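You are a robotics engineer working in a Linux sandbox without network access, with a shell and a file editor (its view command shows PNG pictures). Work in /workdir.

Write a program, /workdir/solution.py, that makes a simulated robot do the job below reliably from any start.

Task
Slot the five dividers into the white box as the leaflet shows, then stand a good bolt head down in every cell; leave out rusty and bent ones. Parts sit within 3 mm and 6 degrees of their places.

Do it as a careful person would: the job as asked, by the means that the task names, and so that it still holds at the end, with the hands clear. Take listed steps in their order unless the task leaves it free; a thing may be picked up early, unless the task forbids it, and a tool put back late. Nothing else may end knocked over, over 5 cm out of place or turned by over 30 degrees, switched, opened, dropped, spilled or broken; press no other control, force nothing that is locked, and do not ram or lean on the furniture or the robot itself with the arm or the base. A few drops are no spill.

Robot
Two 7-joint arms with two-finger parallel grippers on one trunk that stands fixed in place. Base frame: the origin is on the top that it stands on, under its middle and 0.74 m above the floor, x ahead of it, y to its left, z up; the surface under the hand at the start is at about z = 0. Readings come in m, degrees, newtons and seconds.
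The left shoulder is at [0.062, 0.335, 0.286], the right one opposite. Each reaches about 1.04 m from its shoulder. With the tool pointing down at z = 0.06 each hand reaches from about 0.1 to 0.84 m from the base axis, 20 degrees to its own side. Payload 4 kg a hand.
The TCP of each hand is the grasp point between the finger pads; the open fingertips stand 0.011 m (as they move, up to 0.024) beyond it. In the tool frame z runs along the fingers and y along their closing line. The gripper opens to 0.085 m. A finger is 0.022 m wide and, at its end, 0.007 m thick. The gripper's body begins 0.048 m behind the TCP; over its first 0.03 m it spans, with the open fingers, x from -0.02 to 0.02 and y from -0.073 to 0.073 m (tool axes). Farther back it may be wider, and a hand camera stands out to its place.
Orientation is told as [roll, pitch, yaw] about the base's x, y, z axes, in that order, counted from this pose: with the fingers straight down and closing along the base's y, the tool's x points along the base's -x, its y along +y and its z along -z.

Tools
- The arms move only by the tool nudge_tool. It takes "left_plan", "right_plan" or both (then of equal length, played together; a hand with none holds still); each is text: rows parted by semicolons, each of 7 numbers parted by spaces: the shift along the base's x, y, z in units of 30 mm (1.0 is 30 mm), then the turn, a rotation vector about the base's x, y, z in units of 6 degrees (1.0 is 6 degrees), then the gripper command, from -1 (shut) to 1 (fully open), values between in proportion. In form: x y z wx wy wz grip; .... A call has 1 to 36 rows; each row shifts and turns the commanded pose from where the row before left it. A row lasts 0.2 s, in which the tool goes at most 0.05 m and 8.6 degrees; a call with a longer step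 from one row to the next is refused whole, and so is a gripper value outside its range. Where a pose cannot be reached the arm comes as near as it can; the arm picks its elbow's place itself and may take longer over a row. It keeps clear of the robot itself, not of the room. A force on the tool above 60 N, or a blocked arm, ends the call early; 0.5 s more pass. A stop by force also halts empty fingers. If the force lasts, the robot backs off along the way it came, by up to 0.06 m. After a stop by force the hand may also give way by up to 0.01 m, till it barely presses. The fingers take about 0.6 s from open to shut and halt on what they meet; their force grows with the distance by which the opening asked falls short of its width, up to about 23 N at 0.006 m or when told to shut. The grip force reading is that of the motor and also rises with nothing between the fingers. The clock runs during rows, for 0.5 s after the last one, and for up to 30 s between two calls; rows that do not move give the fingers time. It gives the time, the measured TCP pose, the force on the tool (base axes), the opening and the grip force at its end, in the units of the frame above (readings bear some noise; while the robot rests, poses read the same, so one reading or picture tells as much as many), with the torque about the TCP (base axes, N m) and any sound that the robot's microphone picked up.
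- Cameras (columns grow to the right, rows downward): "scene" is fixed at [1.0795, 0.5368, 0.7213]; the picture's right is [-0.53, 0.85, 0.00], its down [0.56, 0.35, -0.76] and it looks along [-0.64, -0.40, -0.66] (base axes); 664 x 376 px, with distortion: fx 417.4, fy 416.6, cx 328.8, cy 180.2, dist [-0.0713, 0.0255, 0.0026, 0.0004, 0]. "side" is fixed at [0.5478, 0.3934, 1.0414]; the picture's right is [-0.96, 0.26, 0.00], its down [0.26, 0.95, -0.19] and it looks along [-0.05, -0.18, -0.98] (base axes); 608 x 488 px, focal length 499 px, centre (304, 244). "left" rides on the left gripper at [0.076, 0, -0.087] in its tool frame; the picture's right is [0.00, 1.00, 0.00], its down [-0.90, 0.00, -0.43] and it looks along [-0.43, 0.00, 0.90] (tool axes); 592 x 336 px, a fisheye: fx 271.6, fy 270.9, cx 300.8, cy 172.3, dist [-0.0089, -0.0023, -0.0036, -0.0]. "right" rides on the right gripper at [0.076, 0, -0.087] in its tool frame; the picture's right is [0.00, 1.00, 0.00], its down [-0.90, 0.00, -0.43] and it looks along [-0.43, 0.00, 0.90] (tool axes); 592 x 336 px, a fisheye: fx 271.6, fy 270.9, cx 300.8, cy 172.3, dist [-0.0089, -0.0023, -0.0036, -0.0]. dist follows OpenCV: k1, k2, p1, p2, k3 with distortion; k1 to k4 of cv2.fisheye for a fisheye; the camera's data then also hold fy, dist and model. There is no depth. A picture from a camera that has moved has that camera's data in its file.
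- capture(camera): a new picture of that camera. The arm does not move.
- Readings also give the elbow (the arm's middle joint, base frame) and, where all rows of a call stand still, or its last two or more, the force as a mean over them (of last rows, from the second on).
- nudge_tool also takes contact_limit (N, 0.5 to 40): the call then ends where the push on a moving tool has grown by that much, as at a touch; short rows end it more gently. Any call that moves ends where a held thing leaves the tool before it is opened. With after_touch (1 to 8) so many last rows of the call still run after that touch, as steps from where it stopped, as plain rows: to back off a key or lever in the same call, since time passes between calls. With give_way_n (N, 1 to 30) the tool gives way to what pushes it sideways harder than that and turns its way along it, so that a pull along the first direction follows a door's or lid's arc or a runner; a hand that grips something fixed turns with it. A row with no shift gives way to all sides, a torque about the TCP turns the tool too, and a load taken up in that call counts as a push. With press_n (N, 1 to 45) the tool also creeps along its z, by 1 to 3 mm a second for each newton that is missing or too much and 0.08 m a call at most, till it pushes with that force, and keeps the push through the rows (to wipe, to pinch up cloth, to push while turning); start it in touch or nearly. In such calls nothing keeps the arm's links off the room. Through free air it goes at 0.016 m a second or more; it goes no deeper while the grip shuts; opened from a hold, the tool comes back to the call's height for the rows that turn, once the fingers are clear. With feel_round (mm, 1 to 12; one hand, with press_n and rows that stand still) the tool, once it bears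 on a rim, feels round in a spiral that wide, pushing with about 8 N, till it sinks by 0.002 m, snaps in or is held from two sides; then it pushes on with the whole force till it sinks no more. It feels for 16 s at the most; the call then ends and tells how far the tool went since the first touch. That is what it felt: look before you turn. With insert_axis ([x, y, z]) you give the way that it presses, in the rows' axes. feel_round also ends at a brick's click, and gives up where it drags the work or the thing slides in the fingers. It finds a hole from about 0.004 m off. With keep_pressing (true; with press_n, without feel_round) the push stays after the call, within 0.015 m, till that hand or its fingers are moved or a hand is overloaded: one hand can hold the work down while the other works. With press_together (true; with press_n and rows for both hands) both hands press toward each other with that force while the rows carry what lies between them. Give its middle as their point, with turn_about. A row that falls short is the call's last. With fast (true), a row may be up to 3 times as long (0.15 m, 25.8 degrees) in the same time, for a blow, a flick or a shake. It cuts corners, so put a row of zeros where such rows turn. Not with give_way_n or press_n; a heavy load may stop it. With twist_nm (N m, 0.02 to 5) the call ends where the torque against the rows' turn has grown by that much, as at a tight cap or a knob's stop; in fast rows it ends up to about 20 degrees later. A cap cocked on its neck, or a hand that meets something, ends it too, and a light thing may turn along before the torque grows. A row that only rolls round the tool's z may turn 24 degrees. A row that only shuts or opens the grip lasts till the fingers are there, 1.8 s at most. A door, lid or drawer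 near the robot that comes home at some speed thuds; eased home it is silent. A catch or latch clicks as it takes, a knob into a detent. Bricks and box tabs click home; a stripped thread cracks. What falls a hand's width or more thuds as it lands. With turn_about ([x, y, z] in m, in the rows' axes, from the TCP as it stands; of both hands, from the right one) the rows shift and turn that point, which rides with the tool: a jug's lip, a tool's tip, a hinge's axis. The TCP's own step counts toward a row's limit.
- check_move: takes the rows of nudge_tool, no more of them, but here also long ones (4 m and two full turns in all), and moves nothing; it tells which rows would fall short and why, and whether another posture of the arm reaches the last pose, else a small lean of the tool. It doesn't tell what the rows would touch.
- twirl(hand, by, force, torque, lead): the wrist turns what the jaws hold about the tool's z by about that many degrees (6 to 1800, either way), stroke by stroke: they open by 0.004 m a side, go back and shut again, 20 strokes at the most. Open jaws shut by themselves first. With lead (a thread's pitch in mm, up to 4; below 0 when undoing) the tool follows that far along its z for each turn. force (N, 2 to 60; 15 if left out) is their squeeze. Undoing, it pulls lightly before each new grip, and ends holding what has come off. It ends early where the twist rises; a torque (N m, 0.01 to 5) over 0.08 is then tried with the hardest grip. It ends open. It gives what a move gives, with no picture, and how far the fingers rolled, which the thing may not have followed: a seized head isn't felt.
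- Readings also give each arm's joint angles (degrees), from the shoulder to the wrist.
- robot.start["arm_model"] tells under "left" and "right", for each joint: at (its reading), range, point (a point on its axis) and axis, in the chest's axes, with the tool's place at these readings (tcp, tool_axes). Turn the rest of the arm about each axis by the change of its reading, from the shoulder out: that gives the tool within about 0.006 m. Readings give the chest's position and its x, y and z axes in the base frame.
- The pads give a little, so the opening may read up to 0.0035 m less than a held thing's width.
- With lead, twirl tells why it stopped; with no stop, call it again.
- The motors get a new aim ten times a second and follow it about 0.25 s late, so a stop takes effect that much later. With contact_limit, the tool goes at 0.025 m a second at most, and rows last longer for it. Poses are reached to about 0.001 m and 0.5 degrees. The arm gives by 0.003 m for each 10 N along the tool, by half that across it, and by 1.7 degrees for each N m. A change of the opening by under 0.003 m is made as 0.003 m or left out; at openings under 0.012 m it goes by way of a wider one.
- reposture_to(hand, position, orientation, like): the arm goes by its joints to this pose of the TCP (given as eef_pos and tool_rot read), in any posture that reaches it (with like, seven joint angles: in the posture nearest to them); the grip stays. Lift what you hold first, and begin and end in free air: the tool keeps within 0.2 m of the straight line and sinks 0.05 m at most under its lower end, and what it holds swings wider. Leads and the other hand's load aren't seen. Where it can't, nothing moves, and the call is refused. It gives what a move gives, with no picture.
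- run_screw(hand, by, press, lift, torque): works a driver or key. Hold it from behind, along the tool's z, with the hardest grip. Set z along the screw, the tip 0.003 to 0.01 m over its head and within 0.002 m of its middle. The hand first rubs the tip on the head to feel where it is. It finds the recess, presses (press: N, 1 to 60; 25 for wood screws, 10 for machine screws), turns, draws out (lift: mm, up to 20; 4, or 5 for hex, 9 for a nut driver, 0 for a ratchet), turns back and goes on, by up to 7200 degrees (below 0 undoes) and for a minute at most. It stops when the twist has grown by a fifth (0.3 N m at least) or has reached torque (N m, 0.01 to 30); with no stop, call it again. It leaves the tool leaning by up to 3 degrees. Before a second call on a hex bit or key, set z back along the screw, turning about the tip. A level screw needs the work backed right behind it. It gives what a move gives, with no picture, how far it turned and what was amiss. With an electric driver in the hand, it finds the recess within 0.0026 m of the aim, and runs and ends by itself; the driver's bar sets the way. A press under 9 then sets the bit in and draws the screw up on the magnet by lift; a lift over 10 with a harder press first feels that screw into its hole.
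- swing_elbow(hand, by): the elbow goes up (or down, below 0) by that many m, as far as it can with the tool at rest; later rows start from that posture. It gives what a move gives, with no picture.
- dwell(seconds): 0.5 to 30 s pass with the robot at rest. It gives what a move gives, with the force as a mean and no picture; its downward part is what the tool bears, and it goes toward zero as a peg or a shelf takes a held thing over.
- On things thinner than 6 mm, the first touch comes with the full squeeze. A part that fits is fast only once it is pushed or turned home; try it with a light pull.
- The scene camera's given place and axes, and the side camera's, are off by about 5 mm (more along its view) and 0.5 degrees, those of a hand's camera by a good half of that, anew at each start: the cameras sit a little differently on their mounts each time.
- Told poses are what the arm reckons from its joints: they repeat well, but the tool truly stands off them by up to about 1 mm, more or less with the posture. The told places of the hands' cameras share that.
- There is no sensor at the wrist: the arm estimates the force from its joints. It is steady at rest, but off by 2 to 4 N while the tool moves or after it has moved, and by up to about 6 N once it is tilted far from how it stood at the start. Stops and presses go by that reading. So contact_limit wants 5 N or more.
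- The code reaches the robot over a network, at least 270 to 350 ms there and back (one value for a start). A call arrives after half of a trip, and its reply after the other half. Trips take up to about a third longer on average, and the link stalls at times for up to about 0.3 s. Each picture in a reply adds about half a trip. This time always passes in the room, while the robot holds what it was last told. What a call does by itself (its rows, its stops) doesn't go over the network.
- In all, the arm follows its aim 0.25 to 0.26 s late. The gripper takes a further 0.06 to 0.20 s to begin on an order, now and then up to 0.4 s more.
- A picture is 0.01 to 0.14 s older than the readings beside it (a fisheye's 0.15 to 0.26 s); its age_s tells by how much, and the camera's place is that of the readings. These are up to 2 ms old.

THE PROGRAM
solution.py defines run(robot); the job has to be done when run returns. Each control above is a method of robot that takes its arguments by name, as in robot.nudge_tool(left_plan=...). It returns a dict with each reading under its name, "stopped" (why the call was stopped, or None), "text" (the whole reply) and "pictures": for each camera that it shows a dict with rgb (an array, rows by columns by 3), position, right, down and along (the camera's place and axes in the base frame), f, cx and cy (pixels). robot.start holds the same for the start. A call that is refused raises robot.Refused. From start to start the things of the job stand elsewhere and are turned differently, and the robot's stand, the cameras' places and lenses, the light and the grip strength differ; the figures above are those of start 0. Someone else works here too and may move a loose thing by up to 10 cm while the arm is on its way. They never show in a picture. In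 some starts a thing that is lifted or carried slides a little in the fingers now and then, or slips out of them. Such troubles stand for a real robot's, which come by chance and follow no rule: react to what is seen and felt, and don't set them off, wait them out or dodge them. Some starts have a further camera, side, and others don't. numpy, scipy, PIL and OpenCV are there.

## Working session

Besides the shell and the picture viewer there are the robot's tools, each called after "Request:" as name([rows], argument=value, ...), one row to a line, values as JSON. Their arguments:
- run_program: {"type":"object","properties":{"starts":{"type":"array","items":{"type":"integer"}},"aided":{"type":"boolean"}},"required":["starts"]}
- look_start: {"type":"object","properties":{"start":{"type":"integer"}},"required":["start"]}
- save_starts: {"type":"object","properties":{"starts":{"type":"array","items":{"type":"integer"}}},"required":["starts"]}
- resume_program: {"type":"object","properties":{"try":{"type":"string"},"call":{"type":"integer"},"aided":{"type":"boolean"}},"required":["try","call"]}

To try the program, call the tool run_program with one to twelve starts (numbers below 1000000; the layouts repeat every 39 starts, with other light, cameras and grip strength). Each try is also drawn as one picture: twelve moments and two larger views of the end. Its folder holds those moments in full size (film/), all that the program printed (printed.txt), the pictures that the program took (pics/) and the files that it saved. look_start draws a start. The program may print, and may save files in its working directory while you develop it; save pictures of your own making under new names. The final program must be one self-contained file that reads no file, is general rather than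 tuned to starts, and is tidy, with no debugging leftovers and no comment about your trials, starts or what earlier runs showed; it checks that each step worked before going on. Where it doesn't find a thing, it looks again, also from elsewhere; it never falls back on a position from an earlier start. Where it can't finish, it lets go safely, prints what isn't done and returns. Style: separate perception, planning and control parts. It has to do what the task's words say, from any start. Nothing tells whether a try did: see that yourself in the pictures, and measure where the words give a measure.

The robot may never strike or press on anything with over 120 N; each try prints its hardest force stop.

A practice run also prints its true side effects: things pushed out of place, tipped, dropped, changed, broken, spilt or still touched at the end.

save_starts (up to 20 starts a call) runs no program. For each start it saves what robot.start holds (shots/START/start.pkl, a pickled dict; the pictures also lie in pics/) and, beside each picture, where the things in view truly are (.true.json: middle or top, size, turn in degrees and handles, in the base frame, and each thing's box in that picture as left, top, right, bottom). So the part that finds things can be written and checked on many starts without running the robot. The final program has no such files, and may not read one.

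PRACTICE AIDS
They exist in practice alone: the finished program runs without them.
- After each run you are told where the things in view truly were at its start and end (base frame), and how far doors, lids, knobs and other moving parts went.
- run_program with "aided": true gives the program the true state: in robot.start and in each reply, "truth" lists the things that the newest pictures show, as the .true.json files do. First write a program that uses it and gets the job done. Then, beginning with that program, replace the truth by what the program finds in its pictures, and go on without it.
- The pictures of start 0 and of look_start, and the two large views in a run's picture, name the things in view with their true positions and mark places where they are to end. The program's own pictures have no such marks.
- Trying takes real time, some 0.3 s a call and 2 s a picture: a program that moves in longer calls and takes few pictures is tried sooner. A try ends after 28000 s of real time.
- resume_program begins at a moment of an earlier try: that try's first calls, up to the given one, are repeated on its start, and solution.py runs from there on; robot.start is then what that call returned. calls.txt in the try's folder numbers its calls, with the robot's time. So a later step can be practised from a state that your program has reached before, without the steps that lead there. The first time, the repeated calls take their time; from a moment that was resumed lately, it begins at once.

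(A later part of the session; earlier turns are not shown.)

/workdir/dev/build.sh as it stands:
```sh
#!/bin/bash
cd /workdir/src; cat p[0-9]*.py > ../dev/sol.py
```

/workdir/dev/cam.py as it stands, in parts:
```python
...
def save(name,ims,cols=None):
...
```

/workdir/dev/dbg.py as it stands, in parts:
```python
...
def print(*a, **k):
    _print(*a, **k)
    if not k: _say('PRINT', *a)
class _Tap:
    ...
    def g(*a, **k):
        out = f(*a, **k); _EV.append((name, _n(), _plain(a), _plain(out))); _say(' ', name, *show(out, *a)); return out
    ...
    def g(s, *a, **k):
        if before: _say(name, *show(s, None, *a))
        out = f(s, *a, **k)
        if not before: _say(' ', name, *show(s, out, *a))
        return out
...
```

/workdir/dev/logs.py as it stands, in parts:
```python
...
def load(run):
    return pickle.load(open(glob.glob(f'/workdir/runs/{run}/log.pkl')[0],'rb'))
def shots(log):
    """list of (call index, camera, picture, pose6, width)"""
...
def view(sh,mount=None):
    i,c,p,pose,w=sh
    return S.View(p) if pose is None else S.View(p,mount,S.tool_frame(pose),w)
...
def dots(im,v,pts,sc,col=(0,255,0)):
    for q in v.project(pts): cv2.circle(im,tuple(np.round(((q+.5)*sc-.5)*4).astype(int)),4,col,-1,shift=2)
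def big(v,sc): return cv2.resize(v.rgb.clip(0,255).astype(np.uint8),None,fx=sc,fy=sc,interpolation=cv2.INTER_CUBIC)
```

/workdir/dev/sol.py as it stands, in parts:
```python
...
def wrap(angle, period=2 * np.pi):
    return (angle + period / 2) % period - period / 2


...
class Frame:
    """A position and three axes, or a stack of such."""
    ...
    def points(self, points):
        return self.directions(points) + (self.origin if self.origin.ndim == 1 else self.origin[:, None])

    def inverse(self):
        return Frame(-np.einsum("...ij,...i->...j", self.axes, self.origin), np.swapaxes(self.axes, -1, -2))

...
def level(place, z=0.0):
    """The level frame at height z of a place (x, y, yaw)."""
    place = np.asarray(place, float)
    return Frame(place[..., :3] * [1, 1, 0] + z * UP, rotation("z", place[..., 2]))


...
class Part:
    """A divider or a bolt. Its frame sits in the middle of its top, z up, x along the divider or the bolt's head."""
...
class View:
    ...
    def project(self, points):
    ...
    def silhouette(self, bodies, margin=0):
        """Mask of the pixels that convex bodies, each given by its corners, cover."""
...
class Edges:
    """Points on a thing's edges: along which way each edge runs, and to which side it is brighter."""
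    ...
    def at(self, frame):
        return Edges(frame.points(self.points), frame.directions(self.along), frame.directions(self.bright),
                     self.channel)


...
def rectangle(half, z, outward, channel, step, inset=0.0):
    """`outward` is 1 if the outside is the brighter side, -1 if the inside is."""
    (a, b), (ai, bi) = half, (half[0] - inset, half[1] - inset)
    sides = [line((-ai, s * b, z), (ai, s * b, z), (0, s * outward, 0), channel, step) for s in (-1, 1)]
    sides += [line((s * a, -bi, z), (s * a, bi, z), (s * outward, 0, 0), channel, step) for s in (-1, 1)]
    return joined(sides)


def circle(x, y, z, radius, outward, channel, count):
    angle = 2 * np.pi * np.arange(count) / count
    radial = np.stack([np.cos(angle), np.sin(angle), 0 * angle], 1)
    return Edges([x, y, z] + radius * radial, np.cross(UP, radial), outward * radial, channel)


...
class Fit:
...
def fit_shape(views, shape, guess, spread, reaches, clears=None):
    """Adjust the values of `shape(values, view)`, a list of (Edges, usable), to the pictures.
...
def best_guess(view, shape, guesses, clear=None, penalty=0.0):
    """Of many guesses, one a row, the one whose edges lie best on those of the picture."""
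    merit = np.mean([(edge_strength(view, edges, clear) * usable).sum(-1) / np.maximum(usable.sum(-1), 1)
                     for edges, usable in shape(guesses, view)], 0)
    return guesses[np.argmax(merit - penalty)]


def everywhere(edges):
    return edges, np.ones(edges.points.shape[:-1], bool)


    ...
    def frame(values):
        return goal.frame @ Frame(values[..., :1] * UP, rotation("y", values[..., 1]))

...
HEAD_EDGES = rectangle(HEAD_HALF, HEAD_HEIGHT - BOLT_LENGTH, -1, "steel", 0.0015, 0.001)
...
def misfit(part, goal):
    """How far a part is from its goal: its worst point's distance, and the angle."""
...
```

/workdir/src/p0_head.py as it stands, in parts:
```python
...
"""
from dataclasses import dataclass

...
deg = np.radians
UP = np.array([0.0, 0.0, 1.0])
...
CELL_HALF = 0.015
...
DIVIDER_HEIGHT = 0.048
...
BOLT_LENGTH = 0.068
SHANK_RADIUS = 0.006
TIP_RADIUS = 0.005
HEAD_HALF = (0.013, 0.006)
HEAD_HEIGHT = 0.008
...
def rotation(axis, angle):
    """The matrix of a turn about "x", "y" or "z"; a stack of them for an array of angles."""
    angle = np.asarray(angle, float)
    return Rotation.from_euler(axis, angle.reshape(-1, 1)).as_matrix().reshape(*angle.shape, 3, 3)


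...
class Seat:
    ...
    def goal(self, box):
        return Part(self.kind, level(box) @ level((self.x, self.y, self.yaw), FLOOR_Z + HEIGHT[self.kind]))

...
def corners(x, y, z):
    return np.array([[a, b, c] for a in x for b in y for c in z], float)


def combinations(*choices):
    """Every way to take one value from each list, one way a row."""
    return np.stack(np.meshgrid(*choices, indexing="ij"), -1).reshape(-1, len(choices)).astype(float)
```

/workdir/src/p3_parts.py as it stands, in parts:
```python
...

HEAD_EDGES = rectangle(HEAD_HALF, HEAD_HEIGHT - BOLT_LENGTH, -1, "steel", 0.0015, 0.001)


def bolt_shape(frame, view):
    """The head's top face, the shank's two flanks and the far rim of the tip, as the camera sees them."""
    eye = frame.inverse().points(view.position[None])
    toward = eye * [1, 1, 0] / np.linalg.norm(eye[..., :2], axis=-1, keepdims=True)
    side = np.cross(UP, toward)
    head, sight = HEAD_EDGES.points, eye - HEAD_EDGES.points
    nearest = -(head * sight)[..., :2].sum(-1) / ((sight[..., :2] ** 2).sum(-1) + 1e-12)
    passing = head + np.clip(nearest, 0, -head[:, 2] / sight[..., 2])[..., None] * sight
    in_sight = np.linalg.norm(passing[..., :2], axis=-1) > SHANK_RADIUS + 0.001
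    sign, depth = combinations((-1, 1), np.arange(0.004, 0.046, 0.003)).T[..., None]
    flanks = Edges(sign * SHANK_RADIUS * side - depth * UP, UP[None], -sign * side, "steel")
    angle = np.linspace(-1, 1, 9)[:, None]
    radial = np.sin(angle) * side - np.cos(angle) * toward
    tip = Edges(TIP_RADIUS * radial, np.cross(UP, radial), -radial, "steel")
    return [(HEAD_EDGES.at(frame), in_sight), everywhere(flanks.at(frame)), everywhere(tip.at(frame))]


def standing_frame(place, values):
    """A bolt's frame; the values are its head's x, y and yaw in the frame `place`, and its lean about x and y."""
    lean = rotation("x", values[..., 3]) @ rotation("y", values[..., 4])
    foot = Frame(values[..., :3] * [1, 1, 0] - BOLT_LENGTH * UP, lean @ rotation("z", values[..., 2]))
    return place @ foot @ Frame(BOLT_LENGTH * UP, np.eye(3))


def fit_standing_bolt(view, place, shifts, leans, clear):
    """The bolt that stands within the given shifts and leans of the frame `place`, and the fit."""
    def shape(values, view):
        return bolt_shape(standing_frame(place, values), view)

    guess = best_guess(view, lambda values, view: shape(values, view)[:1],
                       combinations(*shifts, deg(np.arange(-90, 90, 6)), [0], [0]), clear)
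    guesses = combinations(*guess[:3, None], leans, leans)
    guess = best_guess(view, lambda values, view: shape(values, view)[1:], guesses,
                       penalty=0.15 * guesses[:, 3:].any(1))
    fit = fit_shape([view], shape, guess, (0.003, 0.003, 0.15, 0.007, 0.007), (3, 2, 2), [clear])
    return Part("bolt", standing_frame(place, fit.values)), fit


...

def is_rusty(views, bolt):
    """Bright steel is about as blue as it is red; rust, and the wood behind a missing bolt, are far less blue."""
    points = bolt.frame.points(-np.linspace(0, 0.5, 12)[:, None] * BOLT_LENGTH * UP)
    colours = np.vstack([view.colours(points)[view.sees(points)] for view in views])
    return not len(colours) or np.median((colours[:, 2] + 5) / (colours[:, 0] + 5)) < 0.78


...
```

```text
The bolt at (+50, -33) mm from the box's middle caught on its way in; trying again.
Trouble: the bolt at (+50, -33) mm from the box's middle does not go in
The bolt at (+50, -33) mm from the box's middle caught on its way in; trying again.
The bolt at (+50, -33) mm from the box's middle caught on its way in; trying again.
The bolt at (+50, -33) mm from the box's middle caught on its way in; trying again.
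The bolt at (+50, -33) mm from the box's middle caught on its way in; trying again.
Trouble: the bolt at (+50, -33) mm from the box's middle does not go in
The bolt at (+50, -33) mm from the box's middle caught on its way in; trying again.
The bolt at (+50, -33) mm from the box's middle caught on its way in; trying again.
The bolt at (+50, -33) mm from the box's middle caught on its way in; trying again.
The bolt at (+50, -33) mm from the box's middle caught on its way in; trying again.
Trouble: the bolt at (+50, -33) mm from the box's middle does not go in
Giving up: the bolt at (+50, -33) mm from the box's middle does not go in
Not done: bolt at (-50, -33) mm from the box's middle
Not done: bolt at (-50, +0) mm from the box's middle
Not done: bolt at (-50, +33) mm from the box's middle
Not done: bolt at (-16, -33) mm from the box's middle
Not done: bolt at (-16, +0) mm from the box's middle
Not done: bolt at (-16, +33) mm from the box's middle
Not done: bolt at (+16, -33) mm from the box's middle
Not done: bolt at (+16, +0) mm from the box's middle
Not done: bolt at (+16, +33) mm from the box's middle
Not done: bolt at (+50, -33) mm from the box's middle
Not done: bolt at (+50, +0) mm from the box's middle
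Not done: bolt at (+50, +33) mm from the box's middle

start 11: the program ran to its end; ended at 602 s after 317 calls; force stops 0; side effects: none; picture: runs/008_start11/film.png
truly, at the start (base frame, m): short divider middle [0.615, -0.051, 0.036], turned 139.0 degrees; short divider middle [0.591, -0.078, 0.036], turned 139.0 degrees; short divider middle [0.568, -0.106, 0.036], turned 139.0 degrees; long divider middle [0.545, -0.133, 0.036], turned 139.0 degrees; long divider middle [0.521, -0.16, 0.036], turned 139.0 degrees; bright long bolt middle [0.348, 0.175, 0.046], turned 124.0 degrees; bright long bolt middle [0.283, 0.24, 0.046], turned 117.0 degrees; bright long bolt middle [0.25, 0.273, 0.046], turned 125.0 degrees; bright long bolt middle [0.218, 0.305, 0.046], turned 147.0 degrees; bright long bolt middle [0.313, 0.14, 0.046], turned 122.0 degrees; bright long bolt middle [0.28, 0.173, 0.046], turned 145.0 degrees; bright long bolt middle [0.247, 0.205, 0.046], turned 124.0 degrees; bright long bolt middle [0.182, 0.27, 0.046], turned 136.0 degrees; bright long bolt middle [0.277, 0.105, 0.046], turned 154.0 degrees; bright long bolt middle [0.245, 0.137, 0.046], turned 110.0 degrees; bright long bolt middle [0.18, 0.202, 0.046], turned 116.0 degrees
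truly, at the end (base frame, m): short divider middle [0.397, 0.055, 0.038], turned -135.0 degrees; short divider middle [0.443, 0.008, 0.038], turned -135.0 degrees; short divider middle [0.419, 0.032, 0.038], turned -135.0 degrees; long divider middle [0.431, 0.043, 0.038], turned 135.0 degrees; long divider middle [0.408, 0.02, 0.038], turned 135.0 degrees; bright long bolt middle [0.407, 0.089, 0.048], turned 135.0 degrees; bright long bolt middle [0.408, 0.044, 0.048], turned 135.0 degrees; bright long bolt middle [0.408, -0.002, 0.048], turned 135.0 degrees; bright long bolt middle [0.431, -0.027, 0.048], turned 135.0 degrees; bright long bolt middle [0.432, 0.066, 0.048], turned 135.0 degrees; bright long bolt middle [0.478, 0.02, 0.048], turned 134.0 degrees; bright long bolt middle [0.385, 0.021, 0.048], turned 134.0 degrees; bright long bolt middle [0.362, 0.043, 0.048], turned 135.0 degrees; bright long bolt middle [0.385, 0.067, 0.048], turned -44.0 degrees; bright long bolt middle [0.454, 0.043, 0.048], turned -45.0 degrees; bright long bolt middle [0.431, 0.02, 0.048], turned 135.0 degrees
The bolt at (+50, +0) mm from the box's middle sits badly; setting it again.
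The bolt at (-16, +33) mm from the box's middle sits badly; setting it again.
All five dividers and twelve bolts are in place.

start 12: the program ran to its end; ended at 609 s after 318 calls; force stops 0; side effects: long bolt10 is still touched; picture: runs/008_start12/film.png
truly, at the start (base frame, m): short divider middle [0.723, 0.22, 0.036], turned -172.0 degrees; short divider middle [0.728, 0.184, 0.036], turned -172.0 degrees; short divider middle [0.733, 0.149, 0.036], turned -172.0 degrees; long divider middle [0.738, 0.113, 0.036], turned -172.0 degrees; long divider middle [0.743, 0.077, 0.036], turned -172.0 degrees; bright long bolt middle [0.372, 0.22, 0.046], turned 169.0 degrees; bright long bolt middle [0.28, 0.22, 0.046], turned 162.0 degrees; bright long bolt middle [0.234, 0.22, 0.046], turned 170.0 degrees; bright long bolt middle [0.188, 0.22, 0.046], turned -168.0 degrees; bright long bolt middle [0.372, 0.17, 0.046], turned 167.0 degrees; bright long bolt middle [0.326, 0.17, 0.046], turned -170.0 degrees; bright long bolt middle [0.28, 0.17, 0.046], turned 169.0 degrees; bright long bolt middle [0.188, 0.17, 0.046], turned -179.0 degrees; bright long bolt middle [0.372, 0.12, 0.046], turned -161.0 degrees; bright long bolt middle [0.326, 0.12, 0.046], turned 155.0 degrees; bright long bolt middle [0.234, 0.12, 0.046], turned 161.0 degrees
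truly, at the end (base frame, m): short divider middle [0.559, 0.17, 0.038], turned 90.0 degrees; short divider middle [0.526, 0.17, 0.038], turned 90.0 degrees; short divider middle [0.493, 0.171, 0.038], turned 90.0 degrees; long divider middle [0.526, 0.187, 0.038], turned 180.0 degrees; long divider middle [0.526, 0.154, 0.038], turned 180.0 degrees; bright long bolt middle [0.227, 0.052, 0.01], turned 41.0 degrees; bright long bolt middle [0.577, 0.202, 0.048], turned 179.0 degrees; bright long bolt middle [0.234, 0.22, 0.046], turned 170.0 degrees; bright long bolt middle [0.188, 0.22, 0.046], turned -168.0 degrees; bright long bolt middle [0.088, 0.165, 0.006], turned -119.0 degrees; bright long bolt middle [0.1, 0.111, 0.006], turned 8.0 degrees; bright long bolt middle [0.639, 0.157, 0.006], turned -176.0 degrees; bright long bolt middle [0.188, 0.17, 0.046], turned -179.0 degrees; bright long bolt middle [0.377, 0.395, 0.381], turned -79.0 degrees; bright long bolt middle [0.326, 0.12, 0.046], turned 155.0 degrees; bright long bolt middle [0.235, 0.12, 0.046], turned 161.0 degrees
t (+50, +33) mm from the box's middle caught on its way in; trying again.
The bolt at (+50, +33) mm from the box's middle caught on its way in; trying again.
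Trouble: the bolt at (+50, +33) mm from the box's middle does not go in
The bolt at (+50, +33) mm from the box's middle caught on its way in; trying again.
The bolt at (+50, +33) mm from the box's middle caught on its way in; trying again.
The bolt at (+50, +33) mm from the box's middle caught on its way in; trying again.
The bolt at (+50, +33) mm from the box's middle caught on its way in; trying again.
Trouble: the bolt at (+50, +33) mm from the box's middle does not go in
The bolt at (+50, +33) mm from the box's middle caught on its way in; trying again.
The bolt at (+50, +33) mm from the box's middle caught on its way in; trying again.
The bolt at (+50, +33) mm from the box's middle caught on its way in; trying again.
The bolt at (+50, +33) mm from the box's middle caught on its way in; trying again.
Trouble: the bolt at (+50, +33) mm from the box's middle does not go in
The bolt at (+50, +33) mm from the box's middle caught on its way in; trying again.
The bolt at (+50, +33) mm from the box's middle caught on its way in; trying again.
The bolt at (+50, +33) mm from the box's middle caught on its way in; trying again.
Trouble: the bolt at (+50, +33) mm from the box's middle is not in its seat
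The bolt at (+50, +33) mm from the box's middle caught on its way in; trying again.
The bolt at (+50, +33) mm from the box's middle caught on its way in; trying again.
The bolt at (+50, +33) mm from the box's middle caught on its way in; trying again.
The bolt at (+50, +33) mm from the box's middle caught on its way in; trying again.
Trouble: the bolt at (+50, +33) mm from the box's middle does not go in
Giving up: the bolt at (+50, +33) mm from the box's middle does not go in
Not done: bolt at (-50, -33) mm from the box's middle
Not done: bolt at (-50, +0) mm from the box's middle
Not done: bolt at (-50, +33) mm from the box's middle
Not done: bolt at (-16, -33) mm from the box's middle
Not done: bolt at (-16, +0) mm from the box's middle
Not done: bolt at (-16, +33) mm from the box's middle
Not done: bolt at (+16, -33) mm from the box's middle
Not done: bolt at (+16, +0) mm from the box's middle
Not done: bolt at (+16, +33) mm from the box's middle
Not done: bolt at (+50, -33) mm from the box's middle
Not done: bolt at (+50, +0) mm from the box's middle
Not done: bolt at (+50, +33) mm from the box's middle

start 13: the program ran to its end; ended at 613 s after 333 calls; force stops 0; side effects: long bolt10 is still touched; long bolt7 was dropped, not set down; long bolt6 was dropped, not set down; long bolt5 was dropped, not set down; long bolt2 was dropped, not set down; picture: runs/008_start13/film.png
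truly, at the start (base frame, m): short divider middle [0.732, 0.24, 0.036], turned 175.0 degrees; short divider middle [0.729, 0.204, 0.036], turned 175.0 degrees; short divider middle [0.726, 0.168, 0.036], turned 175.0 degrees; long divider middle [0.723, 0.132, 0.036], turned 175.0 degrees; long divider middle [0.719, 0.096, 0.036], turned 175.0 degrees; bright long bolt middle [0.372, 0.22, 0.046], turned 169.0 degrees; bright long bolt middle [0.28, 0.22, 0.046], turned 162.0 degrees; bright long bolt middle [0.234, 0.22, 0.046], turned 170.0 degrees; bright long bolt middle [0.188, 0.22, 0.046], turned -168.0 degrees; bright long bolt middle [0.372, 0.17, 0.046], turned 167.0 degrees; bright long bolt middle [0.326, 0.17, 0.046], turned -170.0 degrees; bright long bolt middle [0.28, 0.17, 0.046], turned 169.0 degrees; bright long bolt middle [0.188, 0.17, 0.046], turned -179.0 degrees; bright long bolt middle [0.372, 0.12, 0.046], turned -161.0 degrees; bright long bolt middle [0.326, 0.12, 0.046], turned 155.0 degrees; bright long bolt middle [0.234, 0.12, 0.046], turned 161.0 degrees
truly, at the end (base frame, m): short divider middle [0.559, 0.17, 0.038], turned 90.0 degrees; short divider middle [0.526, 0.17, 0.038], turned 90.0 degrees; short divider middle [0.493, 0.169, 0.038], turned 90.0 degrees; long divider middle [0.526, 0.186, 0.038], turned 180.0 degrees; long divider middle [0.525, 0.153, 0.038], turned 180.0 degrees; bright long bolt middle [0.577, 0.202, 0.048], turned -180.0 degrees; bright long bolt middle [0.102, 0.181, 0.006], turned -7.0 degrees; bright long bolt middle [0.246, 0.188, 0.03], turned -160.0 degrees; bright long bolt middle [0.187, 0.289, 0.006], turned -180.0 degrees; bright long bolt middle [0.138, 0.163, 0.019], turned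 96.0 degrees; bright long bolt middle [0.231, 0.232, 0.03], turned 130.0 degrees; bright long bolt middle [0.037, 0.254, 0.006], turned 29.0 degrees; bright long bolt middle [0.189, 0.169, 0.046], turned -178.0 degrees; bright long bolt middle [0.382, 0.395, 0.381], turned -80.0 degrees; bright long bolt middle [0.326, 0.12, 0.046], turned 155.0 degrees; bright long bolt middle [0.234, 0.12, 0.046], turned 161.0 degrees
lt at (+50, +33) mm from the box's middle caught on its way in; trying again.
Trouble: the bolt at (+50, +33) mm from the box's middle does not go in
The bolt at (+50, +33) mm from the box's middle caught on its way in; trying again.
The bolt at (+50, +33) mm from the box's middle caught on its way in; trying again.
The bolt at (+50, +33) mm from the box's middle caught on its way in; trying again.
The bolt at (+50, +33) mm from the box's middle caught on its way in; trying again.
Trouble: the bolt at (+50, +33) mm from the box's middle does not go in
The bolt at (+50, +33) mm from the box's middle caught on its way in; trying again.
The bolt at (+50, +33) mm from the box's middle caught on its way in; trying again.
The bolt at (+50, +33) mm from the box's middle caught on its way in; trying again.
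The bolt at (+50, +33) mm from the box's middle caught on its way in; trying again.
Trouble: the bolt at (+50, +33) mm from the box's middle does not go in
The bolt at (+50, +33) mm from the box's middle caught on its way in; trying again.
The bolt at (+50, +33) mm from the box's middle caught on its way in; trying again.
The bolt at (+50, +33) mm from the box's middle caught on its way in; trying again.
The bolt at (+50, +33) mm from the box's middle caught on its way in; trying again.
Trouble: the bolt at (+50, +33) mm from the box's middle does not go in
The bolt at (+50, +33) mm from the box's middle caught on its way in; trying again.
The bolt at (+50, +33) mm from the box's middle caught on its way in; trying again.
The bolt at (+50, +33) mm from the box's middle caught on its way in; trying again.
The bolt at (+50, +33) mm from the box's middle caught on its way in; trying again.
Trouble: the bolt at (+50, +33) mm from the box's middle does not go in
Giving up: the bolt at (+50, +33) mm from the box's middle does not go in
Not done: bolt at (-50, -33) mm from the box's middle
Not done: bolt at (-50, +0) mm from the box's middle
Not done: bolt at (-50, +33) mm from the box's middle
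Not done: bolt at (-16, -33) mm from the box's middle
Not done: bolt at (-16, +0) mm from the box's middle
Not done: bolt at (-16, +33) mm from the box's middle
Not done: bolt at (+16, -33) mm from the box's middle
Not done: bolt at (+16, +0) mm from the box's middle
Not done: bolt at (+16, +33) mm from the box's middle
Not done: bolt at (+50, -33) mm from the box's middle
Not done: bolt at (+50, +0) mm from the box's middle
Not done: bolt at (+50, +33) mm from the box's middle
```

```bash
cd /workdir/runs; for s in 0 2 8 10 12 13; do echo "== $s"; awk '/survey tray/{f=1} f' 008_start$s/log.txt | head -14 | cut -c1-170; done
```

```text
== 0
[101]   survey tray left 11
[101]   plan ====== left bolt at (+50, +33) mm from the box's middle pitch 0 [0.28, 0.219, 0.08]
[103]   fit_standing_bolt [0.97 0.96 1.  ] [31 28  9]
[103]   find_pocketed_bolt [  0.62  -0.28  -0.    -0.03  -0.07 -18.01]
[106]   feel [ 0.42 -0.3  -0.3   0.13 -0.08 -0.04] [0.3, 1.2, -0.4] 0.0296
[110]   accept box True [0.5251, 0.1695, 0.0042] [0.93 0.94] [112 116]
[110]   find_slide [-0.15 -0.26  0.   -0.    0.7 ]
[112]   feel [ 0.25  0.13 -1.6   0.1  -0.2  -0.05] [-0.4, 0.5, 1.3] 0.0116
[116]   accept box True [0.5254, 0.1698, 0.0044] [1. 1.] [70 72]
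[116]   fit_standing_bolt [0.46 0.57 0.  ] [24 28  9]
[116]   find_seated_bolt [ 2.03  3.58 -0.48  7.17 -2.24 88.78]
[116] PRINT The bolt at (+50, +33) mm from the box's middle sits badly; setting it again.
[119]   feel [ 0.38 -0.63 -0.84  0.12  0.01  0.21] [0.2, -0.3, -0.2] 0.0224
[123]   accept box True [0.5251, 0.1701, 0.001] [0.96 0.97] [112 116]
== 2
[127]   survey tray left 12
[127]   plan ====== left bolt at (-50, -33) mm from the box's middle pitch 0 [0.373, 0.22, 0.08]
[129]   fit_standing_bolt [1.   0.96 1.  ] [32 28  9]
[129]   find_pocketed_bolt [ -0.16  -0.98  -0.     0.01  -0.11 -10.72]
[132]   feel [-0.18 -0.08 -0.6   0.19  0.08  0.02] [-0.6, 0.4, 1.0] 0.0297
[134] STOP stopped in row 6 (left hand): the held thing left the tool; the comman [0.3729, 0.2185, 0.1777] [-0.6, 0.2, -0.3] 0.0 t 264.0
[134] PRINT Trouble: stopped in row 6 (left hand): the held thing left the tool; the commanded pose is now the measured one
[138]   accept tray True [0.2806, 0.1688, 0.0038] [0.63 0.77 0.79] [152  82 349]
[146]   survey tray left 11
[146]   plan ====== left bolt at (-50, -33) mm from the box's middle pitch 0 [0.28, 0.219, 0.08]
[148]   fit_standing_bolt [0.97 0.96 1.  ] [31 28  9]
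[148]   find_pocketed_bolt [  0.29  -0.12  -0.     0.03  -0.05 -17.97]
[151]   feel [-0.24 -0.79 -0.   -0.15 -0.24  0.04] [-0.9, -0.2, 2.1] 0.0299
[155]   accept box True [0.5263, 0.169, 3.1493] [0.93 0.93] [112 116]
== 8
[100]   survey tray left 11
[100]   plan ====== left bolt at (-50, -33) mm from the box's middle pitch 0 [0.28, 0.22, 0.08]
[102]   fit_standing_bolt [1.   0.93 1.  ] [31 28  9]
[102]   find_pocketed_bolt [ -0.14  -0.83  -0.    -0.03   0.05 -17.7 ]
[104]   feel [ 0.4  -0.61 -0.4  -0.15 -0.06 -0.07] [-0.6, -0.3, 0.8] 0.0304
[108]   accept box True [0.524, 0.1699, 3.1416] [0.93 0.93] [112 116]
[108]   find_slide [-0.26  0.19 -0.   -0.    0.57]
[110]   feel [-0.22 -0.54 -1.5  -0.2  -0.2   0.23] [0.9, -0.4, 1.7] 0.0115
[114]   accept box True [0.5237, 0.1698, 3.1412] [1. 1.] [66 69]
[114]   fit_standing_bolt [0.16 0.86 0.22] [19 28  9]
[114]   find_seated_bolt None
[114] PRINT Trouble: the bolt at (-50, -33) mm from the box's middle is not in its seat
[118]   accept tray True [0.28, 0.17, 0.0007] [0.37 0.66 0.77] [152 100 360]
[118]   survey tray left 10
== 10
[102]   survey tray left 12
[102]   plan ====== left bolt at (+50, -33) mm from the box's middle pitch 0 [0.695, 0.242, 0.08]
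[104]   fit_standing_bolt [1.   0.93 1.  ] [32 28  9]
[104]   find_pocketed_bolt [-0.18  0.09 -0.    0.16 -0.05  1.86]
[107]   feel [-0.   -0.5  -0.1  -0.16  0.04  0.13] [1.0, -0.4, 1.1] 0.03
[111]   accept box True [0.4555, 0.0042, 0.779] [0.96 0.93] [72 42]
[111]   find_slide [ 0.19  0.07  0.    0.   -0.75]
[113]   feel [ 0.48  0.69 -1.4   0.   -0.    0.18] [-0.4, 0.7, 3.6] 0.0116
[117]   accept box True [0.4558, 0.0041, 0.78] [1. 1.] [103  71]
[117]   fit_standing_bolt [0.77 0.5  0.44] [22 28  9]
[117]   find_seated_bolt [ 3.12 -3.98 -0.21  3.05  3.27 -4.24]
[117] PRINT The bolt at (+50, -33) mm from the box's middle sits badly; setting it again.
[120]   feel [ 0.05  0.31 -0.23  0.08 -0.13 -0.04] [1.8, 0.1, 1.2] 0.0224
[124]   accept box True [0.4557, 0.0037, 0.7806] [0.99 0.91] [72 43]
== 12
[116]   survey tray left 11
[116]   plan ====== left bolt at (+50, +33) mm from the box's middle pitch 0 [0.282, 0.219, 0.08]
[118]   fit_standing_bolt [1.   0.93 1.  ] [31 28  9]
[118]   find_pocketed_bolt [ -0.25  -0.82  -0.     0.1   -0.09 -18.45]
[121]   feel [-0.23 -0.35 -0.3  -0.07  0.09  0.11] [-0.3, -0.3, 1.8] 0.0295
[125]   accept box True [0.5265, 0.1702, -0.012] [0.93 0.93] [112 116]
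[125]   find_slide [-0.13 -0.03  0.   -0.    1.86]
[127]   feel [ 0.16 -0.03 -1.4   0.2  -0.3  -0.15] [1.1, -1.9, 2.3] 0.0115
[131]   accept box True [0.5255, 0.1703, -0.009] [1. 1.] [66 68]
[131]   fit_standing_bolt [0.11 0.61 0.56] [19 28  9]
[131]   find_seated_bolt None
[131] PRINT Trouble: the bolt at (+50, +33) mm from the box's middle is not in its seat
[135]   accept tray True [0.2809, 0.1691, -0.0114] [0.41 0.74 0.83] [152 100 360]
[135]   survey tray left 11
== 13
[115]   survey tray left 12
[115]   plan ====== left bolt at (+50, +33) mm from the box's middle pitch 0 [0.372, 0.219, 0.08]
[117]   fit_standing_bolt [0.97 0.96 1.  ] [32 28  9]
[117]   find_pocketed_bolt [  0.18   0.17  -0.    -0.01  -0.06 -11.27]
[119]   feel [ 0.13 -0.55 -0.3  -0.16 -0.1   0.01] [0.1, -0.6, 0.8] 0.03
[123]   accept box True [0.5252, 0.1701, -0.0136] [0.93 0.93] [112 116]
[123]   find_slide [ 0.07 -0.17 -0.    0.    1.26]
[126]   feel [-0.07 -0.02 -1.6  -0.3   0.1  -0.04] [0.5, 0.7, 3.0] 0.0115
[130]   accept box True [0.5251, 0.1702, -0.0134] [0.88 0.87] [68 71]
[130]   fit_standing_bolt [0.27 0.64 0.67] [26 28  9]
[130]   find_seated_bolt None
[130] PRINT Trouble: the bolt at (+50, +33) mm from the box's middle is not in its seat
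[134]   accept tray True [0.28, 0.1701, -0.0069] [0.61 0.81 0.83] [152 100 360]
[134]   survey tray left 11
```

```bash
cd /workdir/runs; head -42 008_start9/log.txt | cut -c1-190
```

```text
[0]   find_roughly box [0.524, 0.168, 0.0] 0.8584
[0]   find_roughly tray [0.278, 0.165, 0.0] 0.5651
[0]   find_roughly rack [0.731, 0.168, 0.0] 0.6806
[13]   calibrate_mount [-0.17  1.24  4.33  0.   -0.06  0.02] [1. 1.]
[13]   accept box True [0.525, 0.1697, 0.0025] [1. 1.] [439 385]
[17]   accept rack True [0.7306, 0.1697, -0.0025] [0.81 0.8 ] [100 120]
[17]   find_racked_dividers ['long', 'long', 'short', 'short', 'short']
[17]   survey rack left 5
[17]   plan ====== left long divider at (+0, +16) mm from the box's middle pitch 5 [0.73, 0.134, 0.06]
[19]   find_racked_divider [ 0.   -0.3   0.    0.    0.    0.19]
[22]   feel [ 0.56 -0.65  0.04 -0.1   0.1  -0.18] [-0.3, -0.6, -0.2] 0.0248
[26]   accept box True [0.525, 0.1694, 0.0024] [1. 1.] [75 78]
[26]   find_slide [4. 0. 0. 0. 0.]
[31] STOP stopped in row 6 (left hand): the force on the tool changed by as much [0.5254, 0.1863, 0.0953] [0.0, -0.7, 0.3] 0.0029 t 77.1
[31]   feel [ -5.9   -0.37 -25.71   0.3   -0.7    0.34] [0.0, -0.7, 0.3] 0.0029
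[31] PRINT The long divider at (+0, +16) mm from the box's middle caught on its way in; trying again.
[34]   accept box True [0.5241, 0.1693, 0.0032] [1. 1.] [74 78]
[34]   find_slide [2.5 0.  5.  0.  0. ]
[36] STOP stopped in row 6 (left hand): the force on the tool changed by as much [0.5204, 0.1858, 0.0961] [-0.2, 0.5, 1.3] 0.0029 t 84.9
[36]   feel [ -0.68  -0.02 -21.4    0.     0.    -0.22] [-0.2, 0.5, 1.3] 0.0029
[40]   accept box True [0.5239, 0.1701, 0.0023] [0.91 0.88] [94 64]
[40]   find_seated_divider None
[40] PRINT Trouble: the long divider at (+0, +16) mm from the box's middle is not in its seat
[44]   accept rack True [0.7302, 0.1696, -0.0035] [0.8  0.75] [100 120]
[44]   find_racked_dividers ['long', 'short', 'short', 'short']
[44]   survey rack left 4
[44]   plan ====== left long divider at (+0, +16) mm from the box's middle pitch 5 [0.73, 0.098, 0.06]
[46]   find_racked_divider [ 0.   -0.48  0.    0.    0.    0.01]
[49]   feel [ 0.46 -0.01 -0.26 -0.1   0.2   0.01] [-0.1, -0.5, 0.4] 0.0248
[53]   accept box False [0.5242, 0.172, 0.0344] [0.36 0.51] [75 79]
[57]   accept box False [0.5208, 0.1705, 0.0052] [0.6  0.38] [193 167]
[57] PRINT Looking again for the box.
[62]   find_roughly box [0.524, 0.171, 0.0] 0.7738
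[66]   accept box False [0.521, 0.1702, 0.0062] [0.61 0.36] [193 165]
[66] PRINT Looking again for the box.
[71]   find_roughly box [0.524, 0.168, 0.0] 0.7874
[75]   accept box False [0.5207, 0.1705, 0.0051] [0.6  0.38] [193 166]
[75] PRINT Looking again for the box.
[80]   find_roughly box [0.524, 0.171, 0.0] 0.7849
[80] PRINT Trouble: the box is not to be found
[84]   accept rack True [0.7303, 0.17, -0.0034] [0.8  0.85] [ 87 111]
[84]   find_racked_dividers ['short', 'short']
```

```bash
cd /workdir/dev; cat > ev.py <<'E'
from logs import *
import os
def unplain(x,sh):
    if isinstance(x,tuple) and x and isinstance(x[0],str):
        if x[0]=='view': return view(sh[x[1]],x[2]) if x[1] in sh else None
        if x[0]=='part': return S.Part(x[1],S.Frame(x[2],x[3]))
        if x[0]=='frame': return S.Frame(x[1],x[2])
        if x[0]=='fit': return S.Fit(*x[1:])
    if isinstance(x,list): return [unplain(y,sh) for y in x]
    return x
def events(run,*names,L=None):
    L=L or load(run); sh={s[0]:s for s in shots(L)}
    for n,i,a,o in pickle.load(open(f'/workdir/runs/{run}/ev.pkl','rb')):
        if n in names: yield n,i,unplain(a,sh),unplain(o,sh)
def raw(run,*names):
    """(name, call, shot, mount, other args, out) without building views"""
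    L=load(run); sh={s[0]:s for s in shots(L)}
    return [(n,i,sh[a[0][1]],a[0][2],a[1:],o) for n,i,a,o in pickle.load(open(f'/workdir/runs/{run}/ev.pkl','rb')) if n in names]
MM=np.array([1e3,1e3,1e3,57.3,57.3,57.3])
def rel(a,b):
    if a is None: return None
    r=b.frame.inverse()@a.frame; r=r@S.level((0,0,S.wrap(r.yaw,np.pi)-r.yaw))
    return np.r_[r.origin,S.Rotation.from_matrix(r.axes).as_rotvec()]*MM
np.set_printoptions(precision=1,suppress=True,linewidth=200)
def label(im,t):
    im=np.ascontiguousarray(im); cv2.putText(im,t,(3,12),0,0.45,(255,255,0),1); return im
E
cat > t25.py <<'E'
from ev import *
D={}
for s in [0,1,2,5,6,7,8,9,10,11,12,13]:
    D[s]=raw(f'008_start{s}','find_seated_bolt','find_slide','find_seated_divider')
pickle.dump(D,open('E8.pkl','wb'))
ims=[]
for s in [0,1,2,5,6,7,8,10,11,12,13]:
    n,i,sh,m,a,o=[e for e in D[s] if e[0]=='find_seated_bolt'][0]
    v=view(sh,m); g=unplain(a,{})[0]
    im=big(v,4); c=((v.project(g.top-[0,0,0.03])+.5)*4).astype(int)
    dots(im,v,g.frame.points(S.HEAD_EDGES.points[::3]),4)
    ims.append(label(cv2.copyMakeBorder(im,160,160,160,160,0)[c[1]:c[1]+320,c[0]:c[0]+320],f'{s}:{i}'))
save('a.png',ims,4)
E
python t25.py
```

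```text
(no output)
```

View /workdir/view/a.png

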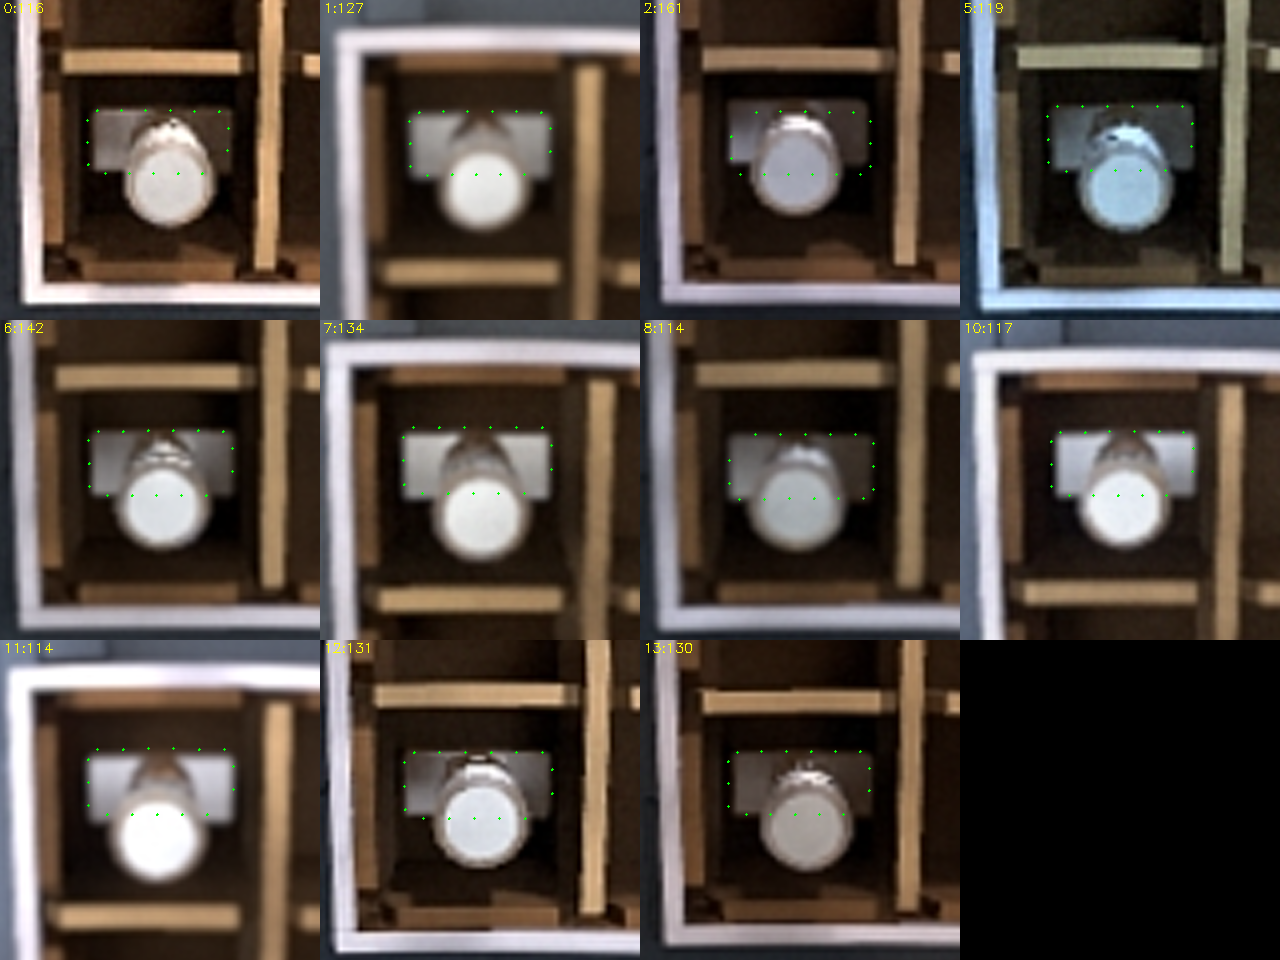

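```bash
cd /workdir/src; python - <<'E'
s=open('p3_parts.py').read()
a=s.index('HEAD_EDGES = rectangle'); b=s.index('def is_rusty')
s=s[:a]+'''HEAD_EDGES = rectangle(HEAD_HALF, HEAD_HEIGHT - BOLT_LENGTH, -1, "steel", 0.0015, 0.001)
TIP_EDGES = circle(0, 0, 0, (TIP_RADIUS + SHANK_RADIUS) / 2, -1, "blue", 24)


def bolt_shape(frame, view):
    """The head's top face, the shank's two flanks and the far rim of the tip, as the camera sees them."""
    eye = frame.inverse().points(view.position[None])
    toward = eye * [1, 1, 0] / np.linalg.norm(eye[..., :2], axis=-1, keepdims=True)
    side = np.cross(UP, toward)
    head, sight = HEAD_EDGES.points, eye - HEAD_EDGES.points
    nearest = -(head * sight)[..., :2].sum(-1) / ((sight[..., :2] ** 2).sum(-1) + 1e-12)
    passing = head + np.clip(nearest, 0, -head[:, 2] / sight[..., 2])[..., None] * sight
    in_sight = np.linalg.norm(passing[..., :2], axis=-1) > SHANK_RADIUS + 0.001
    sign, depth = combinations((-1, 1), np.arange(0.004, 0.046, 0.003)).T[..., None]
    flanks = Edges(sign * SHANK_RADIUS * side - depth * UP, UP[None], -sign * side, "steel")
    angle = np.linspace(-1, 1, 9)[:, None]
    radial = np.sin(angle) * side - np.cos(angle) * toward
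    tip = Edges(TIP_RADIUS * radial, np.cross(UP, radial), -radial, "steel")
    return [(HEAD_EDGES.at(frame), in_sight), everywhere(flanks.at(frame)), everywhere(tip.at(frame))]


def standing_frame(place, values):
    """A bolt's frame; the values are its tip's x and y in the frame `place`, its yaw, and its lean about x and y."""
    axes = rotation("x", values[..., 3]) @ rotation("y", values[..., 4]) @ rotation("z", values[..., 2])
    return place @ Frame(values[..., :3] * [1, 1, 0], axes)


def find_pocketed_bolt(view, bolt, others):
    """A close look at a bolt in the tray, among the `others` that may stand in the way; None if it isn't there."""
    def distance(part):
        return np.linalg.norm((part.top - view.position)[:2])

    def shape(values, view):
        return bolt_shape(standing_frame(bolt.frame, values), view)

    ring = circle(0, 0, 0, SHANK_RADIUS, 1, "steel", 8).points
    shank = np.vstack([ring, ring + (HEAD_HEIGHT - BOLT_LENGTH) * UP])
    nearer = [other.frame.points(shank) for other in others if distance(other) < distance(bolt) - 0.005]
    clear = view.clear & ~view.silhouette(nearer, 1)
    shifts = np.linspace(-0.003, 0.003, 7)
    guess = best_guess(view, shape, combinations(shifts, shifts, deg(np.arange(-90, 90, 6)), [0], [0]), clear)
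    fit = fit_shape([view], shape, guess, (0.003, 0.003, 0.15, 0.007, 0.007), (3, 2, 2), [clear])
    found = Part("bolt", bolt.frame @ level(fit.values[:3]))
    return found if fit.shares[0] > 0.5 and fit.share > 0.5 and not is_rusty([view], found) else None


def find_seated_bolt(view, goal):
    """The bolt in the cell of `goal`, or None. The camera has to look nearly straight down into the cell,
    where the tip is bright and the head lies in the shade."""
    def tip(values, view):
        return [everywhere(TIP_EDGES.at(goal.frame @ level(values[..., :3] * [1, 1, 0])))]

    def head(values, view):
        edges, in_sight = bolt_shape(standing_frame(goal.frame, values), view)[0]
        return [(replace(edges, channel="log blue"), in_sight)]

    shifts = np.arange(-0.016, 0.0161, 0.001)
    guess = best_guess(view, tip, combinations(shifts, shifts, [0]))
    disc = fit_shape([view], tip, guess, (0.002, 0.002, 1), (3, 2))
    global DISC, FIT
    DISC = disc; FIT = None
    if disc.share < 0.5 or is_rusty([view], Part("bolt", goal.frame @ level(disc.values)), 0.0):
        return None
    span = (-CELL_HALF, CELL_HALF)
    clear = view.clear & view.silhouette([goal.frame.points(corners(span, span, (DIVIDER_HEIGHT - BOLT_LENGTH,)))])
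    guesses = combinations(*disc.values[:2, None], deg(np.arange(-90, 90, 4)), deg(np.arange(-22, 23, 1.0)), [0])
    guesses = guesses[np.abs(guesses[:, 1] + BOLT_LENGTH * np.sin(guesses[:, 3])) < CELL_HALF - HEAD_HALF[1] + 0.002]
    guess = best_guess(view, head, guesses, clear, 0.25 * (np.abs(guesses[:, 3]) > deg(1.5)))
    fit = fit_shape([view], head, guess, (1e-5, 1e-5, 0.15, 0.02, 0.02), (3, 2, 2), [clear])
    FIT = fit
    return Part("bolt", standing_frame(goal.frame, fit.values))


'''+s[b:]
s=s.replace('''def is_rusty(views, bolt):''','''def is_rusty(views, bolt, depth=BOLT_LENGTH / 2):''').replace("-np.linspace(0, 0.5, 12)[:, None] * BOLT_LENGTH * UP","-np.linspace(0, depth, 12)[:, None] * UP")
open('p3_parts.py','w').write(s)
s=open('p0_head.py').read()
s=s.replace("import dataclass","import dataclass, replace")
open('p0_head.py','w').write(s)
E
cd ../dev; ./build.sh; cat > t26.py <<'E'
from ev import *
import time,sys
D=pickle.load(open('E8.pkl','rb')); ims=[]; t=time.time()
for s,E in D.items():
    out=[]
    for n,i,sh,m,a,o in E:
        if n!='find_seated_bolt': continue
        v=view(sh,m); g=unplain(a,{})[0]; b=S.find_seated_bolt(v,g); r=rel(b,g)
        ok=b is not None and np.less_equal(S.misfit(b,g),S.WELL_SEATED).all()
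        out.append(f'{S.DISC.share:.1f}'+('' if b is None else f'/{S.FIT.share:.1f}')+('' if ok else '!'))
        if not ok:
            im=big(v,3); c=((v.project(g.top-[0,0,0.03])+.5)*3).astype(int)
            if b: dots(im,v,b.frame.points(S.HEAD_EDGES.points[::2]),3); dots(im,v,b.frame.points(S.TIP_EDGES.points),3,(255,0,0))
            ims.append(label(cv2.copyMakeBorder(im,100,100,100,100,0)[c[1]:c[1]+200,c[0]:c[0]+200],f'{s}:{i} '+('None' if b is None else '%.1f %.0f'%(S.misfit(b,g)[0]*1e3,57.3*S.misfit(b,g)[1]))))
    print(s,' '.join(out))
print(time.time()-t,len(ims)); save('a.png',ims[:42],7)
E
python t26.py
```

```text
0 0.6/1.0 0.6/1.0! 0.6/1.0! 0.5/1.0! 0.5! 0.4! 0.5/0.5!
1 0.6/0.7 0.6/0.7 0.5/0.6 0.5! 0.5/0.7 0.8/0.7 0.4! 0.5/0.6 0.6/0.6 0.6/0.7 0.5! 0.5/0.6 0.5/0.6 0.5/0.6! 0.5/0.7! 0.4!
2 0.7/0.9! 0.7/1.0!
5 0.7/1.0 0.5/1.0 0.6/0.9! 0.6/1.0 0.7/1.0 0.5/1.0 0.6/1.0 0.3! 0.6/1.0 0.6/1.0! 0.6/1.0 0.7/1.0 0.5/1.0
6 0.5/1.0 0.7/0.9 0.4! 0.5/1.0 0.7/1.0 0.4! 0.5/1.0 0.5/0.9 0.5/1.0 0.6/1.0 0.6/1.0 0.7/1.0
7 0.5! 0.5/1.0 0.5/0.9 0.5/1.0 0.4! 0.5/0.9 0.5! 0.4! 0.5/1.0 0.5! 0.6/1.0 0.5/0.9
8 0.8/1.0 0.5!
9 
10 0.5/1.0 0.4! 0.5/1.0! 0.5!
11 0.5/0.7 0.5/0.8 0.5/0.7 0.5/0.8 0.5! 0.4! 0.5/1.0 0.5/0.9 0.5/1.0 0.5/1.0 0.6/1.0 0.5/1.0 0.5! 0.6/1.0
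12 0.6/1.0 0.4!
13 0.7/1.0
3.127636194229126 32
```

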